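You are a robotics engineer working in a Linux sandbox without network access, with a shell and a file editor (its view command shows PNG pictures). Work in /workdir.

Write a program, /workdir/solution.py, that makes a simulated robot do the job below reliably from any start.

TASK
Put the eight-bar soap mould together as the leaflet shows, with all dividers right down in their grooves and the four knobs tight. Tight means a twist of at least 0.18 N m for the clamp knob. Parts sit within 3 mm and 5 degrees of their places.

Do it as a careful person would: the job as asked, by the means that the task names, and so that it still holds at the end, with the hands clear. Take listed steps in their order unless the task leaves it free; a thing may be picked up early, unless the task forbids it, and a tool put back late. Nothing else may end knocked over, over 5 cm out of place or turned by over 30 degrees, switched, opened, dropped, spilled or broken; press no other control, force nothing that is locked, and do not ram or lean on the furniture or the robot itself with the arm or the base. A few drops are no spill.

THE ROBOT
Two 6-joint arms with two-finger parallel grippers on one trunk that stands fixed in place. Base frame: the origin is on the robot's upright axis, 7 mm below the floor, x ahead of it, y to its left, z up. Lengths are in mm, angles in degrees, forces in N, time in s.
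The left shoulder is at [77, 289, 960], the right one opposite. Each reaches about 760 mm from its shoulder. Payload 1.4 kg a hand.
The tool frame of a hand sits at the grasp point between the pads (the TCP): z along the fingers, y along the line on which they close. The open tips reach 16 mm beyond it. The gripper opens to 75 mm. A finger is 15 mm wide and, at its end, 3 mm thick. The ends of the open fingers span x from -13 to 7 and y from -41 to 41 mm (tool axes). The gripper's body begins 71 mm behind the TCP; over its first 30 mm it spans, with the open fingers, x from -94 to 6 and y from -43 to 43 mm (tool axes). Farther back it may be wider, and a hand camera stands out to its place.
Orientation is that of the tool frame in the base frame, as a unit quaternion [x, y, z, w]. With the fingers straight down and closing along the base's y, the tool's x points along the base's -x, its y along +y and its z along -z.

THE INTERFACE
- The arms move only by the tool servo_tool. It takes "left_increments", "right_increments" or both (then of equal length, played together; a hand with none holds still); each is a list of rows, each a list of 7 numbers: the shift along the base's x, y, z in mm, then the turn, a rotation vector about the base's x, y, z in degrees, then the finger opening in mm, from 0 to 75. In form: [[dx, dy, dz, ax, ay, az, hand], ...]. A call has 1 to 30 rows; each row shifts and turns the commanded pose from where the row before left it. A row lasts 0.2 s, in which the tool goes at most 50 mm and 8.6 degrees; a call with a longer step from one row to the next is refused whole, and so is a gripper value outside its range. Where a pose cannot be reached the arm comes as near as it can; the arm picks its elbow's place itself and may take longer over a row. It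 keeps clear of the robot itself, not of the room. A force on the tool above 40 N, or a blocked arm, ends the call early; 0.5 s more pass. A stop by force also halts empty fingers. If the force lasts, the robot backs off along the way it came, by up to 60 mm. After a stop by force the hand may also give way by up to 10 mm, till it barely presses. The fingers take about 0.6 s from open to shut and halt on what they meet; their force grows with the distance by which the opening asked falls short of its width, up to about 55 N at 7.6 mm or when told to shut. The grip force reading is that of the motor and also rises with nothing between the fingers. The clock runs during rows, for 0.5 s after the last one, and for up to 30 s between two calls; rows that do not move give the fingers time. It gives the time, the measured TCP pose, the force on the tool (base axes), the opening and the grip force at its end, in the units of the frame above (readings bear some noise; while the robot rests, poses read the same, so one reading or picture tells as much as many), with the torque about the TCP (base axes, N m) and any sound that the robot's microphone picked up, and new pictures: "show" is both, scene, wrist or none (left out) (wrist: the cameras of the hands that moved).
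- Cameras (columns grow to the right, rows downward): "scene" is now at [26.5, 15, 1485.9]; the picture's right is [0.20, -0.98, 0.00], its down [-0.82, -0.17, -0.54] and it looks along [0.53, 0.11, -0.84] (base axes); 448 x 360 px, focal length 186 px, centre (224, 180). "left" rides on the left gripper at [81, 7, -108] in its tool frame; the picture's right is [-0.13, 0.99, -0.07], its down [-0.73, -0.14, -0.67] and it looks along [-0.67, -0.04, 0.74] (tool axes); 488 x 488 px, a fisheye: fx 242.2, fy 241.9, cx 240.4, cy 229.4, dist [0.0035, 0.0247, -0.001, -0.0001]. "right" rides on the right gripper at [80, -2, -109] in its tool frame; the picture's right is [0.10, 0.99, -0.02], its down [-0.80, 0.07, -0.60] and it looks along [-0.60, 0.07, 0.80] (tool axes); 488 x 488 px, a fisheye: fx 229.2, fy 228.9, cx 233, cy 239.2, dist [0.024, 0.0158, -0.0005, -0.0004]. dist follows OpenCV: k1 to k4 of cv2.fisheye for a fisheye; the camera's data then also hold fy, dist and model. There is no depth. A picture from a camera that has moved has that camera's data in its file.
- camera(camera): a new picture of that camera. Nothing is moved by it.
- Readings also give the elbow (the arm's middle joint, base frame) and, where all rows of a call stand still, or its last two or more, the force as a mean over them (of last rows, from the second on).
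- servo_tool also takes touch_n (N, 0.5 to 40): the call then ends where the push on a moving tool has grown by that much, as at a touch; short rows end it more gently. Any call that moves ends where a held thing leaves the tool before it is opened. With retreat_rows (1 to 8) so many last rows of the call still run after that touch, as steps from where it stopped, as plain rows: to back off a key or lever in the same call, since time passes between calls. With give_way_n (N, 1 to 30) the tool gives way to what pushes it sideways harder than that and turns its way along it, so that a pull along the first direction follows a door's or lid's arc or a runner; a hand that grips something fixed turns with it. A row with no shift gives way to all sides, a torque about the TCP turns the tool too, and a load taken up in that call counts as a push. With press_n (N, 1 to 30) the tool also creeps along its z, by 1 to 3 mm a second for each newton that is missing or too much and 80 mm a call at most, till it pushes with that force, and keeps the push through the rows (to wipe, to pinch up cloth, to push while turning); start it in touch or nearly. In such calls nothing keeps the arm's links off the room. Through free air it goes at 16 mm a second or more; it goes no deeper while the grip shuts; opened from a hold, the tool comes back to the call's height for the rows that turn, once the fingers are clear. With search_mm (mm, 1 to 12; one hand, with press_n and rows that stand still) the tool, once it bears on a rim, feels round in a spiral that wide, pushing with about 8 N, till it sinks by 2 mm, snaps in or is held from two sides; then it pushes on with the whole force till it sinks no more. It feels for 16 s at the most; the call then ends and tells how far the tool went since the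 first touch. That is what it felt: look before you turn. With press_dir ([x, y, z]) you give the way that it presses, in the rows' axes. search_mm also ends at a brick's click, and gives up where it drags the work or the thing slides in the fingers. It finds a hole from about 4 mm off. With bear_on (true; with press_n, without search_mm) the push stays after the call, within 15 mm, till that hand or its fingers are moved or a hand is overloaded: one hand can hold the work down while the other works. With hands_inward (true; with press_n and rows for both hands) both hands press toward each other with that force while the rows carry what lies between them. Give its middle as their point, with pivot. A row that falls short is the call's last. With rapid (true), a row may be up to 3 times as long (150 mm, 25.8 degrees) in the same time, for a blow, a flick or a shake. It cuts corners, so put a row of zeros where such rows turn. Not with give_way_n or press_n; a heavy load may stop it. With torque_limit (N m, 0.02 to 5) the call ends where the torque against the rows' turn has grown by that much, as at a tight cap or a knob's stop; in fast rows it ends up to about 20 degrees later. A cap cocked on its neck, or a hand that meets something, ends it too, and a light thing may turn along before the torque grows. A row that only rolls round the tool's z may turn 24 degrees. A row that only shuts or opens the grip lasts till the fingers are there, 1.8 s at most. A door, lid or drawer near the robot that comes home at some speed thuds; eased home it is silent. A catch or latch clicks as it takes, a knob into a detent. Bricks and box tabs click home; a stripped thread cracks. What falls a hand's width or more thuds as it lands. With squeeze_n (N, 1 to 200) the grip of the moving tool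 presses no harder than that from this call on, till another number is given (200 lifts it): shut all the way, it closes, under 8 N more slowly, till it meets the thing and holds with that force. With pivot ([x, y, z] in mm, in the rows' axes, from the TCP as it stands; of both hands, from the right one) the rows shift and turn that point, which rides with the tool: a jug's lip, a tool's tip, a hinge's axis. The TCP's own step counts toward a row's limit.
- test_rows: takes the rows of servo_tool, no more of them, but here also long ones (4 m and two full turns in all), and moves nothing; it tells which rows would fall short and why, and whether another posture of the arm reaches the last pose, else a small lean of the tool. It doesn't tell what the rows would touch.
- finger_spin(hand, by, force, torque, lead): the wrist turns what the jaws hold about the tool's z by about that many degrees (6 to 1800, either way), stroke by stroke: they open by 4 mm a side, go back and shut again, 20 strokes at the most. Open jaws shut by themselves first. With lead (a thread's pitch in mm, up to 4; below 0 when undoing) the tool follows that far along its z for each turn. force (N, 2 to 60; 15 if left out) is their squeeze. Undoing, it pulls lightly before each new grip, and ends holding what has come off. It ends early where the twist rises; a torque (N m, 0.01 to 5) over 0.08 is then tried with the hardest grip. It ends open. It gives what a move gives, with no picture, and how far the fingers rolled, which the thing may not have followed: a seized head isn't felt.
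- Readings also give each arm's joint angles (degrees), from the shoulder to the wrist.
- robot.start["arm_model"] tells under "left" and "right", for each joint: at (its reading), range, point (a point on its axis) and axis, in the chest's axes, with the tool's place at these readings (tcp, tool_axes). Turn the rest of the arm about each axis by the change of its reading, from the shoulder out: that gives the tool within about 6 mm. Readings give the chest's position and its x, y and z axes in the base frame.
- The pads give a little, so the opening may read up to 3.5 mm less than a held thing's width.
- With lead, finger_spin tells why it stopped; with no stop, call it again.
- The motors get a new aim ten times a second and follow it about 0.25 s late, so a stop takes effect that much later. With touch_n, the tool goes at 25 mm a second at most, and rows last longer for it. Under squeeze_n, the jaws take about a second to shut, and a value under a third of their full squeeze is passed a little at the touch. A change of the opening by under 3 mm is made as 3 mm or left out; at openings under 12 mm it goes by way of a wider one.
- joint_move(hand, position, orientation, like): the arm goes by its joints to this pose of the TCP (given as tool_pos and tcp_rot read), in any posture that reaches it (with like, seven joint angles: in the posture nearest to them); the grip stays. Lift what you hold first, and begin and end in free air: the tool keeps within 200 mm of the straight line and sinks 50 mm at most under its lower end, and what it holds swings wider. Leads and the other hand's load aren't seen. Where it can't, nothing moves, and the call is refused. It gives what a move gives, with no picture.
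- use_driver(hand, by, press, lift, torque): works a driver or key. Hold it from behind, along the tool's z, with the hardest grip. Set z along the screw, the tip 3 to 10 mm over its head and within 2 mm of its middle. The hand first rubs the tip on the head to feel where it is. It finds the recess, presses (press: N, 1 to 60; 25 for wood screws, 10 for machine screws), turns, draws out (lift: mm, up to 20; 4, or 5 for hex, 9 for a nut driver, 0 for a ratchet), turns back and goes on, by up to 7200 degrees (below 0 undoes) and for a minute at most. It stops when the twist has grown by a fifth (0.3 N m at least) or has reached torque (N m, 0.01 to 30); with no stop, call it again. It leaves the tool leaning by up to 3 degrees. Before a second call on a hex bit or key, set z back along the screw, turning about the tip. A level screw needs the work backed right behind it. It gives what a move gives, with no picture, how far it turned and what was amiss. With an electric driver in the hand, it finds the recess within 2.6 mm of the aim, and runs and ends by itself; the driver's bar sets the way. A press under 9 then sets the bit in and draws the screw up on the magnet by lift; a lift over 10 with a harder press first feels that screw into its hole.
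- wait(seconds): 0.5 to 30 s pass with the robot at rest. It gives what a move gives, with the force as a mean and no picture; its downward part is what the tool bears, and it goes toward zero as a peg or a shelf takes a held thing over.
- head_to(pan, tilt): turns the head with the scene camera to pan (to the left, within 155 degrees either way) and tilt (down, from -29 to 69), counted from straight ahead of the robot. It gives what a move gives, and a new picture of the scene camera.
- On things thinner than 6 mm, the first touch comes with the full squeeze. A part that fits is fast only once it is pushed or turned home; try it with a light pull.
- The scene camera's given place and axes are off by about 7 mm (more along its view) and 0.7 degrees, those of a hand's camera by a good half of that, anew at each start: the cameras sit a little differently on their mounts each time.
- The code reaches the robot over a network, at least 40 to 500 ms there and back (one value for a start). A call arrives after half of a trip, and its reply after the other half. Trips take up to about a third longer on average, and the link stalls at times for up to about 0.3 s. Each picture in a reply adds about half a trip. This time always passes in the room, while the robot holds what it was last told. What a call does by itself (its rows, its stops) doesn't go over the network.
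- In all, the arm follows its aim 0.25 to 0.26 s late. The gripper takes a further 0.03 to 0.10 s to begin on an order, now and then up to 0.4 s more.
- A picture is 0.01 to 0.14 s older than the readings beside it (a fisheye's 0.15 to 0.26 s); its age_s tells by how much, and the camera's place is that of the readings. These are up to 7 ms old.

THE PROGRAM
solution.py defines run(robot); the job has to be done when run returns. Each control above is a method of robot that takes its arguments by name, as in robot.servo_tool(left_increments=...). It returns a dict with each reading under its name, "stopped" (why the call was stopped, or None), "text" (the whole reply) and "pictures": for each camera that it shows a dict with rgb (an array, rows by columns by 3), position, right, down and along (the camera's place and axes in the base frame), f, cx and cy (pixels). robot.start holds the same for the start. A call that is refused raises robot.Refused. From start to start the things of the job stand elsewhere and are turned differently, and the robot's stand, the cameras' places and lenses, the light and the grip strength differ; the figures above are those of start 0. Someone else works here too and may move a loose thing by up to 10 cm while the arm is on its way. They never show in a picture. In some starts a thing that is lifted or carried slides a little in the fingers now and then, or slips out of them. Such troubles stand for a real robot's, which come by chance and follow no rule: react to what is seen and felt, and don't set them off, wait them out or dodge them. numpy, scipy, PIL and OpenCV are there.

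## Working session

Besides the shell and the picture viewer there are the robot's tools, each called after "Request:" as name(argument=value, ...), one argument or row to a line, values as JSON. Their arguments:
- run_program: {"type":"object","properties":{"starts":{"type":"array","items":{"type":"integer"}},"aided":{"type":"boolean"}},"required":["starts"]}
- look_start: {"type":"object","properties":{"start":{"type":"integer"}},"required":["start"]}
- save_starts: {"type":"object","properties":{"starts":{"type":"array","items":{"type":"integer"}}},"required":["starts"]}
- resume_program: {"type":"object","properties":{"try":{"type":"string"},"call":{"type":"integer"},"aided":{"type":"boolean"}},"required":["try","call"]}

Start 0 reads:
t: 0.0
left_tool_pos: [309.7, 119.5, 969.9]
left_tcp_rot: [0.001, 1.0, 0.01, -0.007]
left_force: [-0.9, 0.1, 0.2]
left_wrist_torque: [-0.03, -0.01, 0.02]
left_grip_width: 75.0
left_grip_force: 0.1
left_joint angles: [31.9, 17.2, 0.0, 87.1, 77.0, 90.6, 31.8]
left_elbow: [144.1, 248.2, 1212.1]
right_tool_pos: [246.9, -481.1, 967.0]
right_tcp_rot: [0.003, 1.0, -0.006, -0.003]
right_force: [-1.0, 1.3, 0.3]
right_wrist_torque: [0.03, 0.0, -0.02]
right_grip_width: 75.0
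right_grip_force: 0.1
right_joint angles: [-37.7, 4.6, 0.0, 102.8, 72.4, 90.8, -37.4]
right_elbow: [91.9, -325.1, 1222.8]
chest position: [-0.0, -0.0, 960.1]
chest axes: [[1.0, -0.0004, 0.0], [0.0004, 1.0, 0.0], [0.0, 0.0, 1.0]]
head pan, tilt: [11.7, 57.3]
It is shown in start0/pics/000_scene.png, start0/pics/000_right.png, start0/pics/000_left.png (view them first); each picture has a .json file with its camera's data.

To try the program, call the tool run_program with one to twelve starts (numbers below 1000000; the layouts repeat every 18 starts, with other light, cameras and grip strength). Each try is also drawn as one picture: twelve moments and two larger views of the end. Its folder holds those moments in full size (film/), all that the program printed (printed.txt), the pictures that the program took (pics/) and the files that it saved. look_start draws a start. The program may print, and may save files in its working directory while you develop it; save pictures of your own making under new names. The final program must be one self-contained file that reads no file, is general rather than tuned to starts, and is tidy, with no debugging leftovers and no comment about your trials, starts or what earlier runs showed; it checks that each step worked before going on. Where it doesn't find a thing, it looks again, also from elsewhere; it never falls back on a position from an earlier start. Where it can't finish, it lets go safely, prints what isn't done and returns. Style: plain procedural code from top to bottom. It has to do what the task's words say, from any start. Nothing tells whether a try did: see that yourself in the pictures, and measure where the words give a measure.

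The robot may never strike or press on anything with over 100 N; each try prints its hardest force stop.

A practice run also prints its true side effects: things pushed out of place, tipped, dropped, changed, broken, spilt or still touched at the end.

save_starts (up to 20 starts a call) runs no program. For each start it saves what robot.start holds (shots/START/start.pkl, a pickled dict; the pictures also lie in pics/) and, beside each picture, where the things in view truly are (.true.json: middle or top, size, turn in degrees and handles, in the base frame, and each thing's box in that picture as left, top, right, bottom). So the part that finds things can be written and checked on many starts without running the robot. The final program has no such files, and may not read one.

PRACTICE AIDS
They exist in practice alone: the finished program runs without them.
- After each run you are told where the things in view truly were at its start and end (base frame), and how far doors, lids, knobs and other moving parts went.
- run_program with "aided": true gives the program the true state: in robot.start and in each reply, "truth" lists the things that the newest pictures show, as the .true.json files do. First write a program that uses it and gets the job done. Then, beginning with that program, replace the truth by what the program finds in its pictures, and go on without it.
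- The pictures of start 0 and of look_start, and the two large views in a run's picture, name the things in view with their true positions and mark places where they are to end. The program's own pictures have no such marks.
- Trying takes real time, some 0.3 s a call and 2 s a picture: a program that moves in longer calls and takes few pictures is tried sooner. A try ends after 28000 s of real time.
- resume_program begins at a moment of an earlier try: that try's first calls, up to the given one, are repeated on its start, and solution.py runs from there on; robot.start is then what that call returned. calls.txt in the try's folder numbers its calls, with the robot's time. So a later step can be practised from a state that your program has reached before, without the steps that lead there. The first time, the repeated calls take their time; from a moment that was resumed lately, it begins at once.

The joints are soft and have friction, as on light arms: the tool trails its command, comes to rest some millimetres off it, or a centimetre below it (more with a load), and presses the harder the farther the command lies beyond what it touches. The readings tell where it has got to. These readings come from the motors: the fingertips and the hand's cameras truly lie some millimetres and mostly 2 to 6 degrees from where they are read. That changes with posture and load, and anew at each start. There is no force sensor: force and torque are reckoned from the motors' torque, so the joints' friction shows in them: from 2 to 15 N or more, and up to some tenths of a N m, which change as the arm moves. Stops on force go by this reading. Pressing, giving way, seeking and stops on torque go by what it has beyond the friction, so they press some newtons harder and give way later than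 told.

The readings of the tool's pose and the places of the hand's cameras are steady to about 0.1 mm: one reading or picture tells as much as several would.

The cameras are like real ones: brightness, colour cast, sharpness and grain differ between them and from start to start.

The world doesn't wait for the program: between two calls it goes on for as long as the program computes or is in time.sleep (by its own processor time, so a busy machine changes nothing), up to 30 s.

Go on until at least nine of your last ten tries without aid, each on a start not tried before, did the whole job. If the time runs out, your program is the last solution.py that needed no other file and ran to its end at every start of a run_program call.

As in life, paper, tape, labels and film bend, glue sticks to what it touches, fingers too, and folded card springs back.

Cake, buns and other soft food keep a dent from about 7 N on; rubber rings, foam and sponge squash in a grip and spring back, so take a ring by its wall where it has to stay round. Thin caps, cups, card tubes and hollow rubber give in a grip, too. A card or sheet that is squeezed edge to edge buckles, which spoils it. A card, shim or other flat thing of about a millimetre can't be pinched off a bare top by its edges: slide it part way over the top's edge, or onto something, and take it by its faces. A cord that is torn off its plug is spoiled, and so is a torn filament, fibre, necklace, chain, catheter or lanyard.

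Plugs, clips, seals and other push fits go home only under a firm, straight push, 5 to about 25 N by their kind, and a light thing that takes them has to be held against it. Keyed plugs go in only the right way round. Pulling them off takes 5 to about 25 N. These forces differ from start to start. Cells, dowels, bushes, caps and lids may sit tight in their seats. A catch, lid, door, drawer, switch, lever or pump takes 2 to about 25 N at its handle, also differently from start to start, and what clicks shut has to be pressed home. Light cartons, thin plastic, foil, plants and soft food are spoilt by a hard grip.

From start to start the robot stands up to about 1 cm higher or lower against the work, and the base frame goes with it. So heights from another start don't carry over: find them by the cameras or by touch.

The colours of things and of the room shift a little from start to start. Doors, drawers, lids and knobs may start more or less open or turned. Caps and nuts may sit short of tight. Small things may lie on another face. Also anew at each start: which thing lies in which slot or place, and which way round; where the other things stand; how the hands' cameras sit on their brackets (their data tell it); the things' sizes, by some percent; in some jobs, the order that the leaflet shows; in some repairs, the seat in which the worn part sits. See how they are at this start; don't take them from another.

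```bash
cd /workdir; ls -laR . | head -50; cat start0/pics/*.json; nproc; free -g; python3 -c "import cv2, scipy, numpy; print(cv2.__version__, scipy.__version__, numpy.__version__)"
```

```text
.:
total 16
drwxr-xr-x  4 agent agent 4096 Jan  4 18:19 .
drwxr-xr-x 22 root  root  4096 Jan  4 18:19 ..
drwxr-xr-x  2 agent agent 4096 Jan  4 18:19 pics
drwxr-xr-x  3 agent agent 4096 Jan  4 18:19 start0

./pics:
total 8
drwxr-xr-x 2 agent agent 4096 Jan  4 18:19 .
drwxr-xr-x 4 agent agent 4096 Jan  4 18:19 ..

./start0:
total 12
drwxr-xr-x 3 agent agent 4096 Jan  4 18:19 .
drwxr-xr-x 4 agent agent 4096 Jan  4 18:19 ..
drwxr-xr-x 2 agent agent 4096 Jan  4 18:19 pics

./start0/pics:
total 1068
drwxr-xr-x 2 agent agent   4096 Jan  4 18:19 .
drwxr-xr-x 3 agent agent   4096 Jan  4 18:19 ..
-rw-r--r-- 1 agent agent    272 Jan  1  1970 000_left.json
-rw-r--r-- 1 agent agent 401200 Jan  1  1970 000_left.png
-rw-r--r-- 1 agent agent    273 Jan  1  1970 000_right.json
-rw-r--r-- 1 agent agent 355222 Jan  1  1970 000_right.png
-rw-r--r-- 1 agent agent    194 Jan  1  1970 000_scene.json
-rw-r--r-- 1 agent agent 313182 Jan  1  1970 000_scene.png
{"position": [229.9, 124.3, 1079.3], "right": [0.131, 0.9877, 0.0852], "down": [0.7384, -0.1545, 0.6565], "along": [0.6616, -0.0231, -0.7495], "f": 242.2, "cx": 240.4, "cy": 229.4, "fy": 241.9, "dist": [0.0035, 0.0247, -0.001, -0.0001], "model": "fisheye", "age_s": 0.214}{"position": [166.5, -481.4, 1075.9], "right": [-0.0931, 0.9956, 0.0053], "down": [0.8003, 0.0717, 0.5953], "along": [0.5923, 0.0596, -0.8035], "f": 229.2, "cx": 233.0, "cy": 239.2, "fy": 228.9, "dist": [0.024, 0.0158, -0.0005, -0.0004], "model": "fisheye", "age_s": 0.189}{"position": [26.5, 15.0, 1485.9], "right": [0.2027, -0.9792, 0.0], "down": [-0.8241, -0.1706, -0.5401], "along":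 [0.5289, 0.1095, -0.8416], "f": 186.1, "cx": 224.0, "cy": 180.0, "age_s": 0.053}2
               total        used        free      shared  buff/cache   available
Mem:               3           0           3           0           0           3
Swap:              0           0           0
4.12.0 1.16.1 2.3.5
```

View /workdir/start0/pics/000_scene.png

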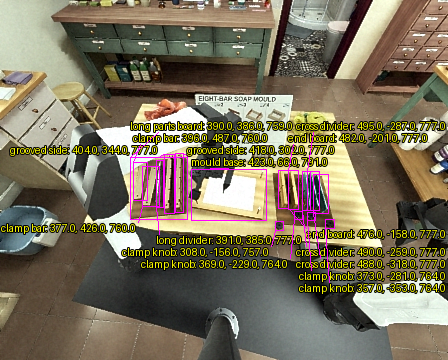

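View /workdir/start0/pics/000_right.png

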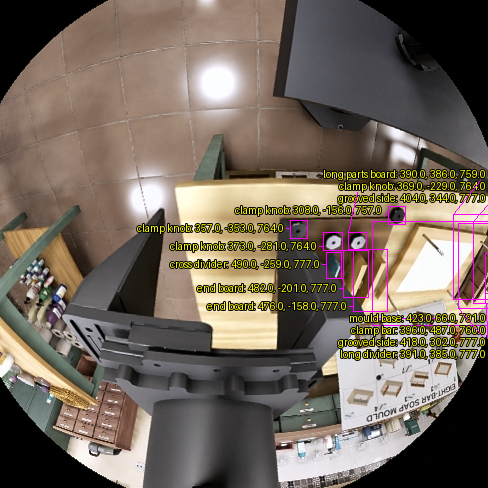

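View /workdir/start0/pics/000_left.png

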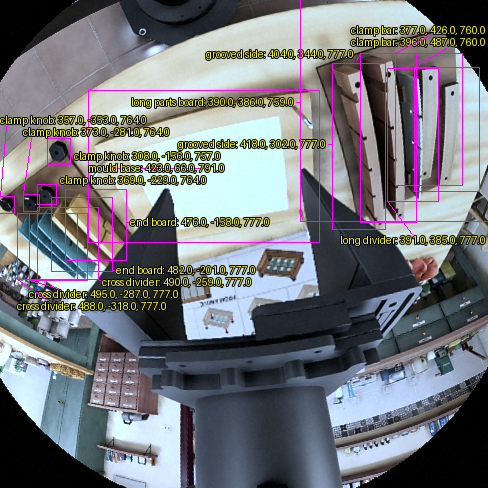

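Request:
save_starts(
  starts=[0,1,2,3,4,5,6,7,8,9,10,11,12,13,14,15,16,17],
)

```text
shots/0: start.pkl, pics/000_scene.true.json, pics/000_right.true.json, pics/000_left.true.json
shots/1: start.pkl, pics/000_scene.true.json, pics/000_right.true.json, pics/000_left.true.json
shots/2: start.pkl, pics/000_scene.true.json, pics/000_right.true.json, pics/000_left.true.json
shots/3: start.pkl, pics/000_scene.true.json, pics/000_right.true.json, pics/000_left.true.json
shots/4: start.pkl, pics/000_scene.true.json, pics/000_right.true.json, pics/000_left.true.json
shots/5: start.pkl, pics/000_scene.true.json, pics/000_right.true.json, pics/000_left.true.json
shots/6: start.pkl, pics/000_scene.true.json, pics/000_right.true.json, pics/000_left.true.json
shots/7: start.pkl, pics/000_scene.true.json, pics/000_right.true.json, pics/000_left.true.json
shots/8: start.pkl, pics/000_scene.true.json, pics/000_right.true.json, pics/000_left.true.json
shots/9: start.pkl, pics/000_scene.true.json, pics/000_right.true.json, pics/000_left.true.json
shots/10: start.pkl, pics/000_scene.true.json, pics/000_right.true.json, pics/000_left.true.json
shots/11: start.pkl, pics/000_scene.true.json, pics/000_right.true.json, pics/000_left.true.json
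shots/12: start.pkl, pics/000_scene.true.json, pics/000_right.true.json, pics/000_left.true.json
shots/13: start.pkl, pics/000_scene.true.json, pics/000_right.true.json, pics/000_left.true.json
shots/14: start.pkl, pics/000_scene.true.json, pics/000_right.true.json, pics/000_left.true.json
shots/15: start.pkl, pics/000_scene.true.json, pics/000_right.true.json, pics/000_left.true.json
shots/16: start.pkl, pics/000_scene.true.json, pics/000_right.true.json, pics/000_left.true.json
shots/17: start.pkl, pics/000_scene.true.json, pics/000_right.true.json, pics/000_left.true.json
```

Request:
look_start(
  start=1,
)

```text
t: 0.0
left_tool_pos: [283.0, 433.3, 966.1]
left_tcp_rot: [-0.002, 1.0, -0.004, -0.005]
left_force: [1.5, 0.0, 0.4]
left_wrist_torque: [-0.02, 0.02, -0.01]
left_grip_width: 74.9
left_grip_force: 0.1
left_joint angles: [-26.6, 6.4, 0.0, 101.1, 73.2, 89.9, -26.5]
left_elbow: [104.1, 321.9, 1222.1]
right_tool_pos: [240.1, -489.1, 1006.3]
right_tcp_rot: [0.004, 1.0, -0.006, -0.001]
right_force: [0.5, 0.2, 0.5]
right_wrist_torque: [0.01, -0.01, -0.01]
right_grip_width: 74.9
right_grip_force: 0.1
right_joint angles: [-39.8, 4.5, 0.0, 93.9, 81.2, 90.6, -39.5]
right_elbow: [91.0, -325.9, 1223.1]
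chest position: [-0.0, 0.1, 960.1]
chest axes: [[1.0, -0.0003, 0.0], [0.0003, 1.0, 0.0], [0.0, 0.0, 1.0]]
head pan, tilt: [13.3, 68.8]
pictures: runs/002_start1/pics/000_scene.png, runs/002_start1/pics/000_right.png, runs/002_start1/pics/000_left.png
```

```bash
cd /workdir; ls -R shots/0; python3 -c "
import json,pickle
d=json.load(open('shots/0/pics/000_scene.true.json'))
print(type(d))
for x in (d if isinstance(d,list) else d.items()): print(x)
s=pickle.load(open('shots/0/start.pkl','rb'))
for k,v in s.items():
    if k!='pictures': print(k,':',v)
for k,v in s['pictures'].items(): print(k,{a:(b if a!='rgb' else b.shape) for a,b in v.items()})
"; pip list 2>/dev/null; which gcc g++ cc clang
```

```text
shots/0:
pics
start.pkl

shots/0/pics:
000_left.json
000_left.png
000_left.true.json
000_right.json
000_right.png
000_right.true.json
000_scene.json
000_scene.png
000_scene.true.json
<class 'dict'>
('time_s', 0.0)
('things', [{'name': 'mould base', 'centre': [423.0, 66.0, 791.0], 'size': [303.0, 217.0, 89.0], 'yaw': -88.0, 'tilt': 0, 'foot_top_z': [747.0, 836.0], 'box': [191, 169, 266, 220]}, {'name': 'grooved side', 'centre': [404.0, 344.0, 777.0], 'size': [287.0, 18.0, 45.0], 'yaw': -162.0, 'tilt': 0, 'foot_top_z': [755.0, 800.0], 'box': [164, 154, 174, 213]}, {'name': 'clamp bar', 'centre': [396.0, 487.0, 760.0], 'size': [32.0, 208.0, 10.0], 'yaw': -73.0, 'tilt': 0, 'foot_top_z': [755.0, 765.0], 'box': [133, 162, 147, 200]}, {'name': 'grooved side', 'centre': [418.0, 302.0, 777.0], 'size': [287.0, 18.0, 45.0], 'yaw': -162.0, 'tilt': 0, 'foot_top_z': [755.0, 800.0], 'box': [175, 153, 183, 212]}, {'name': 'clamp bar', 'centre': [377.0, 426.0, 760.0], 'size': [32.0, 208.0, 10.0], 'yaw': -77.0, 'tilt': 0, 'foot_top_z': [755.0, 765.0], 'box': [142, 166, 159, 206]}, {'name':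 'long divider', 'centre': [391.0, 385.0, 777.0], 'size': [221.0, 4.0, 44.0], 'yaw': -162.0, 'tilt': 0, 'foot_top_z': [755.0, 799.0], 'box': [156, 160, 163, 207]}, {'name': 'end board', 'centre': [476.0, -158.0, 777.0], 'size': [12.0, 170.0, 45.0], 'yaw': 98.0, 'tilt': 0, 'foot_top_z': [755.0, 800.0], 'box': [278, 170, 288, 208]}, {'name': 'end board', 'centre': [482.0, -201.0, 777.0], 'size': [12.0, 170.0, 45.0], 'yaw': 98.0, 'tilt': 0, 'foot_top_z': [755.0, 800.0], 'box': [288, 170, 298, 209]}, {'name': 'cross divider', 'centre': [490.0, -259.0, 777.0], 'size': [170.0, 4.0, 44.0], 'yaw': -175.0, 'tilt': 0, 'foot_top_z': [755.0, 799.0], 'box': [302, 171, 310, 210]}, {'name': 'cross divider', 'centre': [495.0, -287.0, 777.0], 'size': [170.0, 4.0, 44.0], 'yaw': -172.0, 'tilt': 0, 'foot_top_z': [755.0, 799.0], 'box': [307, 171, 319, 210]}, {'name': 'cross divider', 'centre': [488.0, -318.0, 777.0], 'size': [170.0, 4.0, 44.0], 'yaw': -169.0, 'tilt': 0, 'foot_top_z': [755.0, 799.0], 'box': [313, 174, 328, 213]}, {'name': 'clamp knob', 'centre': [308.0, -156.0, 757.0], 'size': [31.0, 31.0, 18.0], 'yaw': 25.0, 'tilt': 7, 'foot_top_z': [745.0, 768.0], 'box': [275, 221, 283, 230]}, {'name': 'clamp knob', 'centre': [369.0, -229.0, 764.0], 'size': [31.0, 31.0, 18.0], 'yaw': -92.0, 'tilt': 0, 'foot_top_z': [755.0, 773.0], 'box': [294, 211, 302, 219]}, {'name': 'clamp knob', 'centre': [373.0, -281.0, 764.0], 'size': [31.0, 31.0, 18.0], 'yaw': 162.0, 'tilt': 0, 'foot_top_z': [755.0, 773.0], 'box': [307, 212, 315, 220]}, {'name': 'clamp knob', 'centre': [357.0, -353.0, 764.0], 'size': [31.0, 31.0, 18.0], 'yaw': -157.0, 'tilt': 0, 'foot_top_z': [755.0, 773.0], 'box': [325, 219, 334, 228]}, {'name': 'long parts board', 'centre': [390.0, 386.0, 759.0], 'size': [232.0, 303.0, 24.0], 'yaw':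 -72.0, 'tilt': 0, 'foot_top_z': [747.0, 771.0], 'box': [130, 157, 187, 219]}])
stopped : None
text : t: 0.0
left_tool_pos: [309.7, 119.5, 969.9]
left_tcp_rot: [0.001, 1.0, 0.01, -0.007]
left_force: [-0.9, 0.1, 0.2]
left_wrist_torque: [-0.03, -0.01, 0.02]
left_grip_width: 75.0
left_grip_force: 0.1
left_joint angles: [31.9, 17.2, 0.0, 87.1, 77.0, 90.6, 31.8]
left_elbow: [144.1, 248.2, 1212.1]
right_tool_pos: [246.9, -481.1, 967.0]
right_tcp_rot: [0.003, 1.0, -0.006, -0.003]
right_force: [-1.0, 1.3, 0.3]
right_wrist_torque: [0.03, 0.0, -0.02]
right_grip_width: 75.0
right_grip_force: 0.1
right_joint angles: [-37.7, 4.6, 0.0, 102.8, 72.4, 90.8, -37.4]
right_elbow: [91.9, -325.1, 1222.8]
chest position: [-0.0, -0.0, 960.1]
chest axes: [[1.0, -0.0004, 0.0], [0.0004, 1.0, 0.0], [0.0, 0.0, 1.0]]
head pan, tilt: [11.7, 57.3]
t : 0.0
left_tool_pos : [309.7, 119.5, 969.9]
left_tcp_rot : [0.001, 1.0, 0.01, -0.007]
left_force : [-0.9, 0.1, 0.2]
left_wrist_torque : [-0.03, -0.01, 0.02]
left_grip_width : 75.0
left_grip_force : 0.1
left_joint angles : [31.9, 17.2, 0.0, 87.1, 77.0, 90.6, 31.8]
left_elbow : [144.1, 248.2, 1212.1]
right_tool_pos : [246.9, -481.1, 967.0]
right_tcp_rot : [0.003, 1.0, -0.006, -0.003]
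right_force : [-1.0, 1.3, 0.3]
right_wrist_torque : [0.03, 0.0, -0.02]
right_grip_width : 75.0
right_grip_force : 0.1
right_joint angles : [-37.7, 4.6, 0.0, 102.8, 72.4, 90.8, -37.4]
right_elbow : [91.9, -325.1, 1222.8]
chest position : [-0.0, -0.0, 960.1]
chest axes : [[1.0, -0.0004, 0.0], [0.0004, 1.0, 0.0], [0.0, 0.0, 1.0]]
head pan, tilt : [11.7, 57.3]
arm_model : {'left': {'at': [31.87, 17.25, 0.0, 87.13, 76.96, 90.64, 31.81], 'range': [[-148.0, 173.0], [-88.0, 118.0], [0.0, 0.0], [2.0, 175.0], [-88.0, 88.0], [2.0, 178.0], [-118.0, 118.0]], 'point': [[60.0, 300.0, -40.9], [77.0, 289.4, 0.0], [77.0, 289.4, 0.0], [143.5, 248.1, 252.1], [357.6, 114.9, 249.4], [389.7, 95.0, 174.5], [355.7, 116.6, 140.1]], 'axis': [[0.0, 0.0, -1.0], [0.5281, 0.8492, 0.0], [0.0, 0.0, 0.0], [0.5281, 0.8492, 0.0], [0.5281, 0.8492, 0.0], [0.849, -0.5279, -0.0234], [0.014, -0.0218, 0.9997]], 'slides': [False, False, False, False, False, False, False], 'tcp': [309.9, 119.5, 9.8], 'tool_axes': [[-0.9999, 0.001, 0.014], [0.0013, 0.9998, 0.0218], [-0.014, 0.0218, -0.9997]]}, 'right': {'at': [-37.69, 4.6, 0.0, 102.82, 72.43, 90.77, -37.39], 'range': [[-148.0, 173.0], [-88.0, 118.0], [0.0, 0.0], [2.0, 175.0], [-88.0, 88.0], [2.0, 178.0], [-118.0, 118.0]], 'point': [[60.0, -300.0, -40.9], [75.8, -312.2, 0.0], [75.8, -312.2, 0.0], [92.6, -325.2, 263.1], [291.8, -479.0, 247.0], [323.2, -503.3, 173.1], [291.8, -479.6, 137.7]], 'axis': [[0.0, 0.0, 1.0], [0.6113, 0.7914, 0.0], [0.0, 0.0, 0.0], [0.6113, 0.7914, 0.0], [0.6113, 0.7914, 0.0], [-0.7914, 0.6113, -0.0026], [-0.0061, -0.0122, -0.9999]], 'slides': [False, False, False, False, False, False, False], 'tcp': [247.0, -481.0, 7.0], 'tool_axes': [[-1.0, 0.0052, 0.006], [0.0051, 0.9999, -0.0122], [-0.0061, -0.0122, -0.9999]]}}
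scene {'position': array([  26.5,   15. , 1485.9]), 'right': array([ 0.2027, -0.9792,  0.    ]), 'down': array([-0.8241, -0.1706, -0.5401]), 'along': array([ 0.5289,  0.1095, -0.8416]), 'f': 186.1, 'cx': 224.0, 'cy': 180.0, 'age_s': 0.053, 'rgb': (360, 448, 3)}
right {'position': array([ 166.5, -481.4, 1075.9]), 'right': array([-0.0931,  0.9956,  0.0053]), 'down': array([0.8003, 0.0717, 0.5953]), 'along': array([ 0.5923,  0.0596, -0.8035]), 'f': 229.2, 'cx': 233.0, 'cy': 239.2, 'fy': 228.9, 'dist': array([ 0.024 ,  0.0158, -0.0005, -0.0004]), 'model': 'fisheye', 'age_s': 0.189, 'rgb': (488, 488, 3)}
left {'position': array([ 229.9,  124.3, 1079.3]), 'right': array([0.131 , 0.9877, 0.0852]), 'down': array([ 0.7384, -0.1545,  0.6565]), 'along': array([ 0.6616, -0.0231, -0.7495]), 'f': 242.2, 'cx': 240.4, 'cy': 229.4, 'fy': 241.9, 'dist': array([ 0.0035,  0.0247, -0.001 , -0.0001]), 'model': 'fisheye', 'age_s': 0.214, 'rgb': (488, 488, 3)}which: no gcc in (/usr/local/sbin:/usr/local/bin:/usr/sbin:/usr/bin:/sbin:/bin)
which: no g++ in (/usr/local/sbin:/usr/local/bin:/usr/sbin:/usr/bin:/sbin:/bin)
which: no cc in (/usr/local/sbin:/usr/local/bin:/usr/sbin:/usr/bin:/sbin:/bin)
which: no clang in (/usr/local/sbin:/usr/local/bin:/usr/sbin:/usr/bin:/sbin:/bin)
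```

View /workdir/runs/002_start1/pics/000_scene.png

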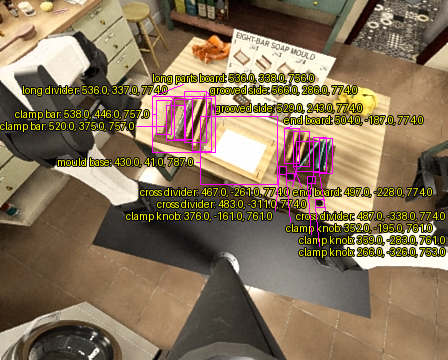

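```bash
cd /workdir; mkdir -p tmp; cat > tools_view.py <<'E'
import cv2, numpy as np, pickle, json, sys
def load(s): return pickle.load(open(f'/workdir/shots/{s}/start.pkl','rb'))
def save(n,rgb): cv2.imwrite(f'/workdir/tmp/{n}.png', np.ascontiguousarray(rgb[...,::-1]) if rgb.ndim==3 else rgb)
def up(a,k): return cv2.resize(a,None,fx=k,fy=k,interpolation=cv2.INTER_CUBIC)
def grid(ims,n):
    h=max(i.shape[0] for i in ims); w=max(i.shape[1] for i in ims)
    out=np.zeros((h*((len(ims)+n-1)//n),w*n,3),np.uint8)
    for k,i in enumerate(ims):
        if i.ndim==2: i=np.dstack([i]*3)
        out[(k//n)*h:(k//n)*h+i.shape[0],(k%n)*w:(k%n)*w+i.shape[1]]=i
    return out
E
python3 -c "
from tools_view import *
s=load(0)
save('a',up(s['pictures']['left']['rgb'],3))
save('b',up(s['pictures']['scene']['rgb'][80:260,90:370],5))
save('c',grid([load(i)['pictures']['scene']['rgb'] for i in range(16)],4))
for i in range(18):
    print('---',i, load(i)['left_tool_pos'], load(i)['right_tool_pos'], load(i)['head pan, tilt'])
    for t in json.load(open(f'shots/{i}/pics/000_scene.true.json'))['things']: print('  ',t['name'],t['centre'],t['size'],t['yaw'],t['tilt'],t['foot_top_z'], [k for k in t if k not in ('name','centre','size','yaw','tilt','foot_top_z','box')])
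" | head -110
```

```text
--- 0 [309.7, 119.5, 969.9] [246.9, -481.1, 967.0] [11.7, 57.3]
   mould base [423.0, 66.0, 791.0] [303.0, 217.0, 89.0] -88.0 0 [747.0, 836.0] []
   grooved side [404.0, 344.0, 777.0] [287.0, 18.0, 45.0] -162.0 0 [755.0, 800.0] []
   clamp bar [396.0, 487.0, 760.0] [32.0, 208.0, 10.0] -73.0 0 [755.0, 765.0] []
   grooved side [418.0, 302.0, 777.0] [287.0, 18.0, 45.0] -162.0 0 [755.0, 800.0] []
   clamp bar [377.0, 426.0, 760.0] [32.0, 208.0, 10.0] -77.0 0 [755.0, 765.0] []
   long divider [391.0, 385.0, 777.0] [221.0, 4.0, 44.0] -162.0 0 [755.0, 799.0] []
   end board [476.0, -158.0, 777.0] [12.0, 170.0, 45.0] 98.0 0 [755.0, 800.0] []
   end board [482.0, -201.0, 777.0] [12.0, 170.0, 45.0] 98.0 0 [755.0, 800.0] []
   cross divider [490.0, -259.0, 777.0] [170.0, 4.0, 44.0] -175.0 0 [755.0, 799.0] []
   cross divider [495.0, -287.0, 777.0] [170.0, 4.0, 44.0] -172.0 0 [755.0, 799.0] []
   cross divider [488.0, -318.0, 777.0] [170.0, 4.0, 44.0] -169.0 0 [755.0, 799.0] []
   clamp knob [308.0, -156.0, 757.0] [31.0, 31.0, 18.0] 25.0 7 [745.0, 768.0] []
   clamp knob [369.0, -229.0, 764.0] [31.0, 31.0, 18.0] -92.0 0 [755.0, 773.0] []
   clamp knob [373.0, -281.0, 764.0] [31.0, 31.0, 18.0] 162.0 0 [755.0, 773.0] []
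   clamp knob [357.0, -353.0, 764.0] [31.0, 31.0, 18.0] -157.0 0 [755.0, 773.0] []
   long parts board [390.0, 386.0, 759.0] [232.0, 303.0, 24.0] -72.0 0 [747.0, 771.0] []
--- 1 [283.0, 433.3, 966.1] [240.1, -489.1, 1006.3] [13.3, 68.8]
   mould base [430.0, 41.0, 787.0] [293.0, 210.0, 86.0] 76.0 0 [744.0, 830.0] []
   grooved side [566.0, 286.0, 774.0] [277.0, 18.0, 44.0] -1.0 0 [752.0, 796.0] []
   clamp bar [538.0, 446.0, 757.0] [31.0, 201.0, 10.0] 97.0 0 [752.0, 762.0] []
   grooved side [529.0, 243.0, 774.0] [277.0, 18.0, 44.0] -179.0 0 [752.0, 796.0] []
   clamp bar [520.0, 375.0, 757.0] [31.0, 201.0, 10.0] 90.0 0 [752.0, 762.0] []
   long divider [536.0, 337.0, 774.0] [214.0, 4.0, 43.0] 178.0 0 [752.0, 795.0] []
   end board [504.0, -187.0, 774.0] [12.0, 165.0, 44.0] 80.0 0 [752.0, 796.0] []
   end board [497.0, -228.0, 774.0] [12.0, 165.0, 44.0] -101.0 0 [752.0, 796.0] []
   cross divider [467.0, -261.0, 774.0] [165.0, 4.0, 43.0] 154.0 0 [752.0, 795.0] []
   cross divider [483.0, -311.0, 774.0] [165.0, 4.0, 43.0] 170.0 0 [752.0, 795.0] []
   cross divider [487.0, -338.0, 774.0] [165.0, 4.0, 43.0] 169.0 0 [752.0, 795.0] []
   clamp knob [376.0, -161.0, 761.0] [30.0, 30.0, 18.0] 126.0 0 [752.0, 770.0] []
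   clamp knob [352.0, -195.0, 761.0] [30.0, 30.0, 18.0] -55.0 0 [752.0, 770.0] []
   clamp knob [359.0, -283.0, 761.0] [30.0, 30.0, 18.0] 73.0 0 [752.0, 770.0] []
   clamp knob [266.0, -326.0, 753.0] [30.0, 30.0, 18.0] -42.0 0 [744.0, 762.0] []
   long parts board [536.0, 338.0, 756.0] [225.0, 293.0, 23.0] -92.0 0 [744.0, 768.0] []
--- 2 [267.2, 52.3, 981.0] [306.6, -248.2, 979.7] [1.2, 60.6]
   mould base [338.0, 20.0, 781.0] [289.0, 207.0, 85.0] -83.0 0 [739.0, 824.0] []
   grooved side [329.0, 319.0, 768.0] [273.0, 17.0, 43.0] -179.0 0 [747.0, 790.0] []
   clamp bar [326.0, 448.0, 752.0] [31.0, 198.0, 10.0] 86.0 0 [747.0, 756.0] []
   grooved side [335.0, 268.0, 768.0] [273.0, 17.0, 43.0] 179.0 0 [747.0, 790.0] []
   clamp bar [338.0, 392.0, 752.0] [31.0, 198.0, 10.0] 89.0 0 [747.0, 756.0] []
   long divider [337.0, 351.0, 768.0] [210.0, 4.0, 42.0] 179.0 0 [747.0, 789.0] []
   end board [372.0, -184.0, 768.0] [12.0, 162.0, 43.0] 106.0 0 [747.0, 790.0] []
   end board [383.0, -224.0, 768.0] [12.0, 162.0, 43.0] 106.0 0 [747.0, 790.0] []
   cross divider [394.0, -264.0, 768.0] [162.0, 4.0, 42.0] -164.0 0 [747.0, 789.0] []
   cross divider [405.0, -303.0, 768.0] [162.0, 4.0, 42.0] -164.0 0 [747.0, 789.0] []
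   cross divider [416.0, -343.0, 768.0] [162.0, 4.0, 42.0] 29.0 0 [747.0, 789.0] []
   clamp knob [246.0, -206.0, 755.0] [29.0, 29.0, 17.0] 64.0 0 [747.0, 764.0] []
   clamp knob [257.0, -276.0, 755.0] [29.0, 29.0, 17.0] -148.0 0 [747.0, 764.0] []
   clamp knob [287.0, -312.0, 755.0] [29.0, 29.0, 17.0] 150.0 0 [747.0, 764.0] []
   clamp knob [276.0, -417.0, 751.0] [29.0, 29.0, 17.0] -70.0 41 [730.0, 771.0] []
   short parts board [366.0, -270.0, 751.0] [221.0, 241.0, 23.0] -74.0 0 [739.0, 762.0] []
--- 3 [334.0, 214.5, 967.3] [270.9, -449.5, 965.5] [19.3, 61.1]
   mould base [466.0, 141.0, 790.0] [311.0, 223.0, 92.0] -82.0 0 [745.0, 836.0] []
   grooved side [409.0, 399.0, 776.0] [295.0, 19.0, 47.0] -172.0 0 [753.0, 800.0] []
   clamp bar [360.0, 546.0, 758.0] [33.0, 214.0, 10.0] 94.0 0 [753.0, 763.0] []
   grooved side [414.0, 357.0, 776.0] [295.0, 19.0, 47.0] -175.0 0 [753.0, 800.0] []
   clamp bar [395.0, 494.0, 758.0] [33.0, 214.0, 10.0] 96.0 0 [753.0, 763.0] []
   long divider [399.0, 449.0, 776.0] [227.0, 4.0, 46.0] -174.0 0 [753.0, 799.0] []
   end board [505.0, -97.0, 776.0] [12.0, 175.0, 47.0] 97.0 0 [753.0, 800.0] []
   end board [514.0, -140.0, 776.0] [12.0, 175.0, 47.0] 97.0 0 [753.0, 800.0] []
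   cross divider [518.0, -166.0, 776.0] [175.0, 4.0, 46.0] -171.0 0 [753.0, 799.0] []
   cross divider [525.0, -210.0, 776.0] [175.0, 4.0, 46.0] -171.0 0 [753.0, 799.0] []
   cross divider [532.0, -254.0, 776.0] [175.0, 4.0, 46.0] -171.0 0 [753.0, 799.0] []
   clamp knob [355.0, -111.0, 762.0] [32.0, 32.0, 19.0] 176.0 0 [753.0, 772.0] []
   clamp knob [391.0, -148.0, 762.0] [32.0, 32.0, 19.0] -19.0 0 [753.0, 772.0] []
   clamp knob [379.0, -221.0, 762.0] [32.0, 32.0, 19.0] -34.0 0 [753.0, 772.0] []
   clamp knob [401.0, -275.0, 762.0] [32.0, 32.0, 19.0] -68.0 0 [753.0, 772.0] []
   long parts board [399.0, 450.0, 757.0] [239.0, 311.0, 25.0] -84.0 0 [745.0, 770.0] []
--- 4 [307.6, 380.3, 989.9] [294.1, -262.5, 1015.3] [-5.9, 49.5]
   mould base [456.0, -63.0, 780.0] [298.0, 213.0, 88.0] -114.0 0 [736.0, 823.0] []
   grooved side [485.0, 214.0, 766.0] [282.0, 18.0, 45.0] 167.0 0 [744.0, 789.0] []
   clamp bar [499.0, 360.0, 749.0] [32.0, 204.0, 10.0] 77.0 0 [744.0, 754.0] []
   grooved side [474.0, 173.0, 766.0] [282.0, 18.0, 45.0] 166.0 0 [744.0, 789.0] []
   clamp bar [505.0, 297.0, 749.0] [32.0, 204.0, 10.0] 76.0 0 [744.0, 754.0] []
   long divider [495.0, 256.0, 766.0] [217.0, 4.0, 44.0] 166.0 0 [744.0, 788.0] []
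   end board [416.0, -276.0, 766.0] [12.0, 168.0, 45.0] 87.0 0 [744.0, 789.0] []
   end board [400.0, -336.0, 766.0] [12.0, 168.0, 45.0] 85.0 0 [744.0, 789.0] []
   cross divider [404.0, -367.0, 766.0] [167.0, 4.0, 44.0] 173.0 0 [744.0, 788.0] []
   cross divider [393.0, -421.0, 766.0] [167.0, 4.0, 44.0] 175.0 0 [744.0, 788.0] []
   cross divider [376.0, -438.0, 766.0] [167.0, 4.0, 44.0] 173.0 0 [744.0, 788.0] []
   clamp knob [280.0, -284.0, 753.0] [30.0, 30.0, 18.0] 31.0 0 [744.0, 762.0] []
   clamp knob [265.0, -326.0, 753.0] [30.0, 30.0, 18.0] -117.0 0 [744.0, 762.0] []
   clamp knob [259.0, -397.0, 753.0] [30.0, 30.0, 18.0] -115.0 0 [744.0, 762.0] []
   clamp knob [240.0, -460.0, 753.0] [30.0, 30.0, 18.0] -13.0 0 [744.0, 762.0] []
   short parts board [367.0, -375.0, 748.0] [228.0, 248.0, 24.0] -95.0 0 [736.0, 760.0] []
--- 5 [295.0, 155.0, 995.1] [275.8, -441.9, 992.6] [10.0, 59.2]
   mould base [471.0, 150.0, 774.0] [296.0, 212.0, 87.0] -91.0 0 [730.0, 817.0] []
   grooved side [441.0, 413.0, 761.0] [280.0, 18.0, 44.0] 169.0 0 [738.0, 783.0] []
   clamp bar [404.0, 575.0, 743.0] [32.0, 203.0, 10.0] -106.0 0 [738.0, 748.0] []
   grooved side [440.0, 364.0, 761.0] [280.0, 18.0, 44.0] 166.0 0 [738.0, 783.0] []
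   clamp bar [444.0, 504.0, 743.0] [32.0, 203.0, 10.0] 85.0 0 [738.0, 748.0] []
   long divider [449.0, 455.0, 760.0] [216.0, 4.0, 43.0] 169.0 0 [738.0, 782.0] []
   end board [490.0, -78.0, 761.0] [12.0, 167.0, 44.0] 93.0 0 [738.0, 783.0] []
   end board [552.0, -27.0, 753.0] [12.0, 167.0, 44.0] -89.0 0 [730.0, 775.0] []
   cross divider [508.0, -144.0, 760.0] [166.0, 4.0, 43.0] -170.0 0 [738.0, 782.0] []
   cross divider [497.0, -206.0, 760.0] [166.0, 4.0, 43.0] -177.0 0 [738.0, 782.0] []
   cross divider [500.0, -248.0, 760.0] [166.0, 4.0, 43.0] -177.0 0 [738.0, 782.0] []
   clamp knob [346.0, -98.0, 747.0] [30.0, 30.0, 18.0] 36.0 0 [738.0, 756.0] []
   clamp knob [438.0, -123.0, 747.0] [30.0, 30.0, 18.0] 136.0 0 [738.0, 756.0] []
   clamp knob [348.0, -143.0, 747.0] [30.0, 30.0, 18.0] -5.0 0 [738.0, 756.0] []
   clamp knob [381.0, -281.0, 747.0] [30.0, 30.0, 18.0] -120.0 0 [738.0, 756.0] []
   short parts board [465.0, -164.0, 742.0] [227.0, 247.0, 24.0] -87.0 0 [730.0, 754.0] []
--- 6 [289.3, 420.0, 983.6] [335.1, -209.5, 956.6] [-1.2, 58.6]
   mould base [475.0, 10.0, 780.0] [319.0, 228.0, 94.0] -98.0 0 [733.0, 827.0] []
   grooved side [492.0, 264.0, 766.0] [302.0, 19.0, 48.0] 172.0 0 [742.0, 790.0] []
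   clamp bar [510.0, 418.0, 747.0] [34.0, 219.0, 11.0] 76.0 0 [742.0, 752.0] []
   grooved side [494.0, 210.0, 766.0] [302.0, 19.0, 48.0] 167.0 0 [742.0, 790.0] []
   clamp bar [514.0, 357.0, 747.0] [34.0, 219.0, 11.0] 82.0 0 [742.0, 752.0] []
   long divider [499.0, 309.0, 765.0] [232.0, 4.0, 47.0] 172.0 0 [742.0, 789.0] []
   end board [447.0, -197.0, 766.0] [13.0, 179.0, 48.0] 82.0 0 [742.0, 790.0] []Traceback (most recent call last):
  File "<string>", line 9, in <module>
    for t in json.load(open(f'shots/{i}/pics/000_scene.true.json'))['things']: print('  ',t['name'],t['centre'],t['size'],t['yaw'],t['tilt'],t['foot_top_z'], [k for k in t if k not in ('name','centre','size','yaw','tilt','foot_top_z','box')])
                                                                               ~~~~~^^^^^^^^^^^^^^^^^^^^^^^^^^^^^^^^^^^^^^^^^^^^^^^^^^^^^^^^^^^^^^^^^^^^^^^^^^^^^^^^^^^^^^^^^^^^^^^^^^^^^^^^^^^^^^^^^^^^^^^^^^^^^^^^^^^^^^^^^^^^^^^^^^^^^^^^^^^^^^
BrokenPipeError: [Errno 32] Broken pipe
```

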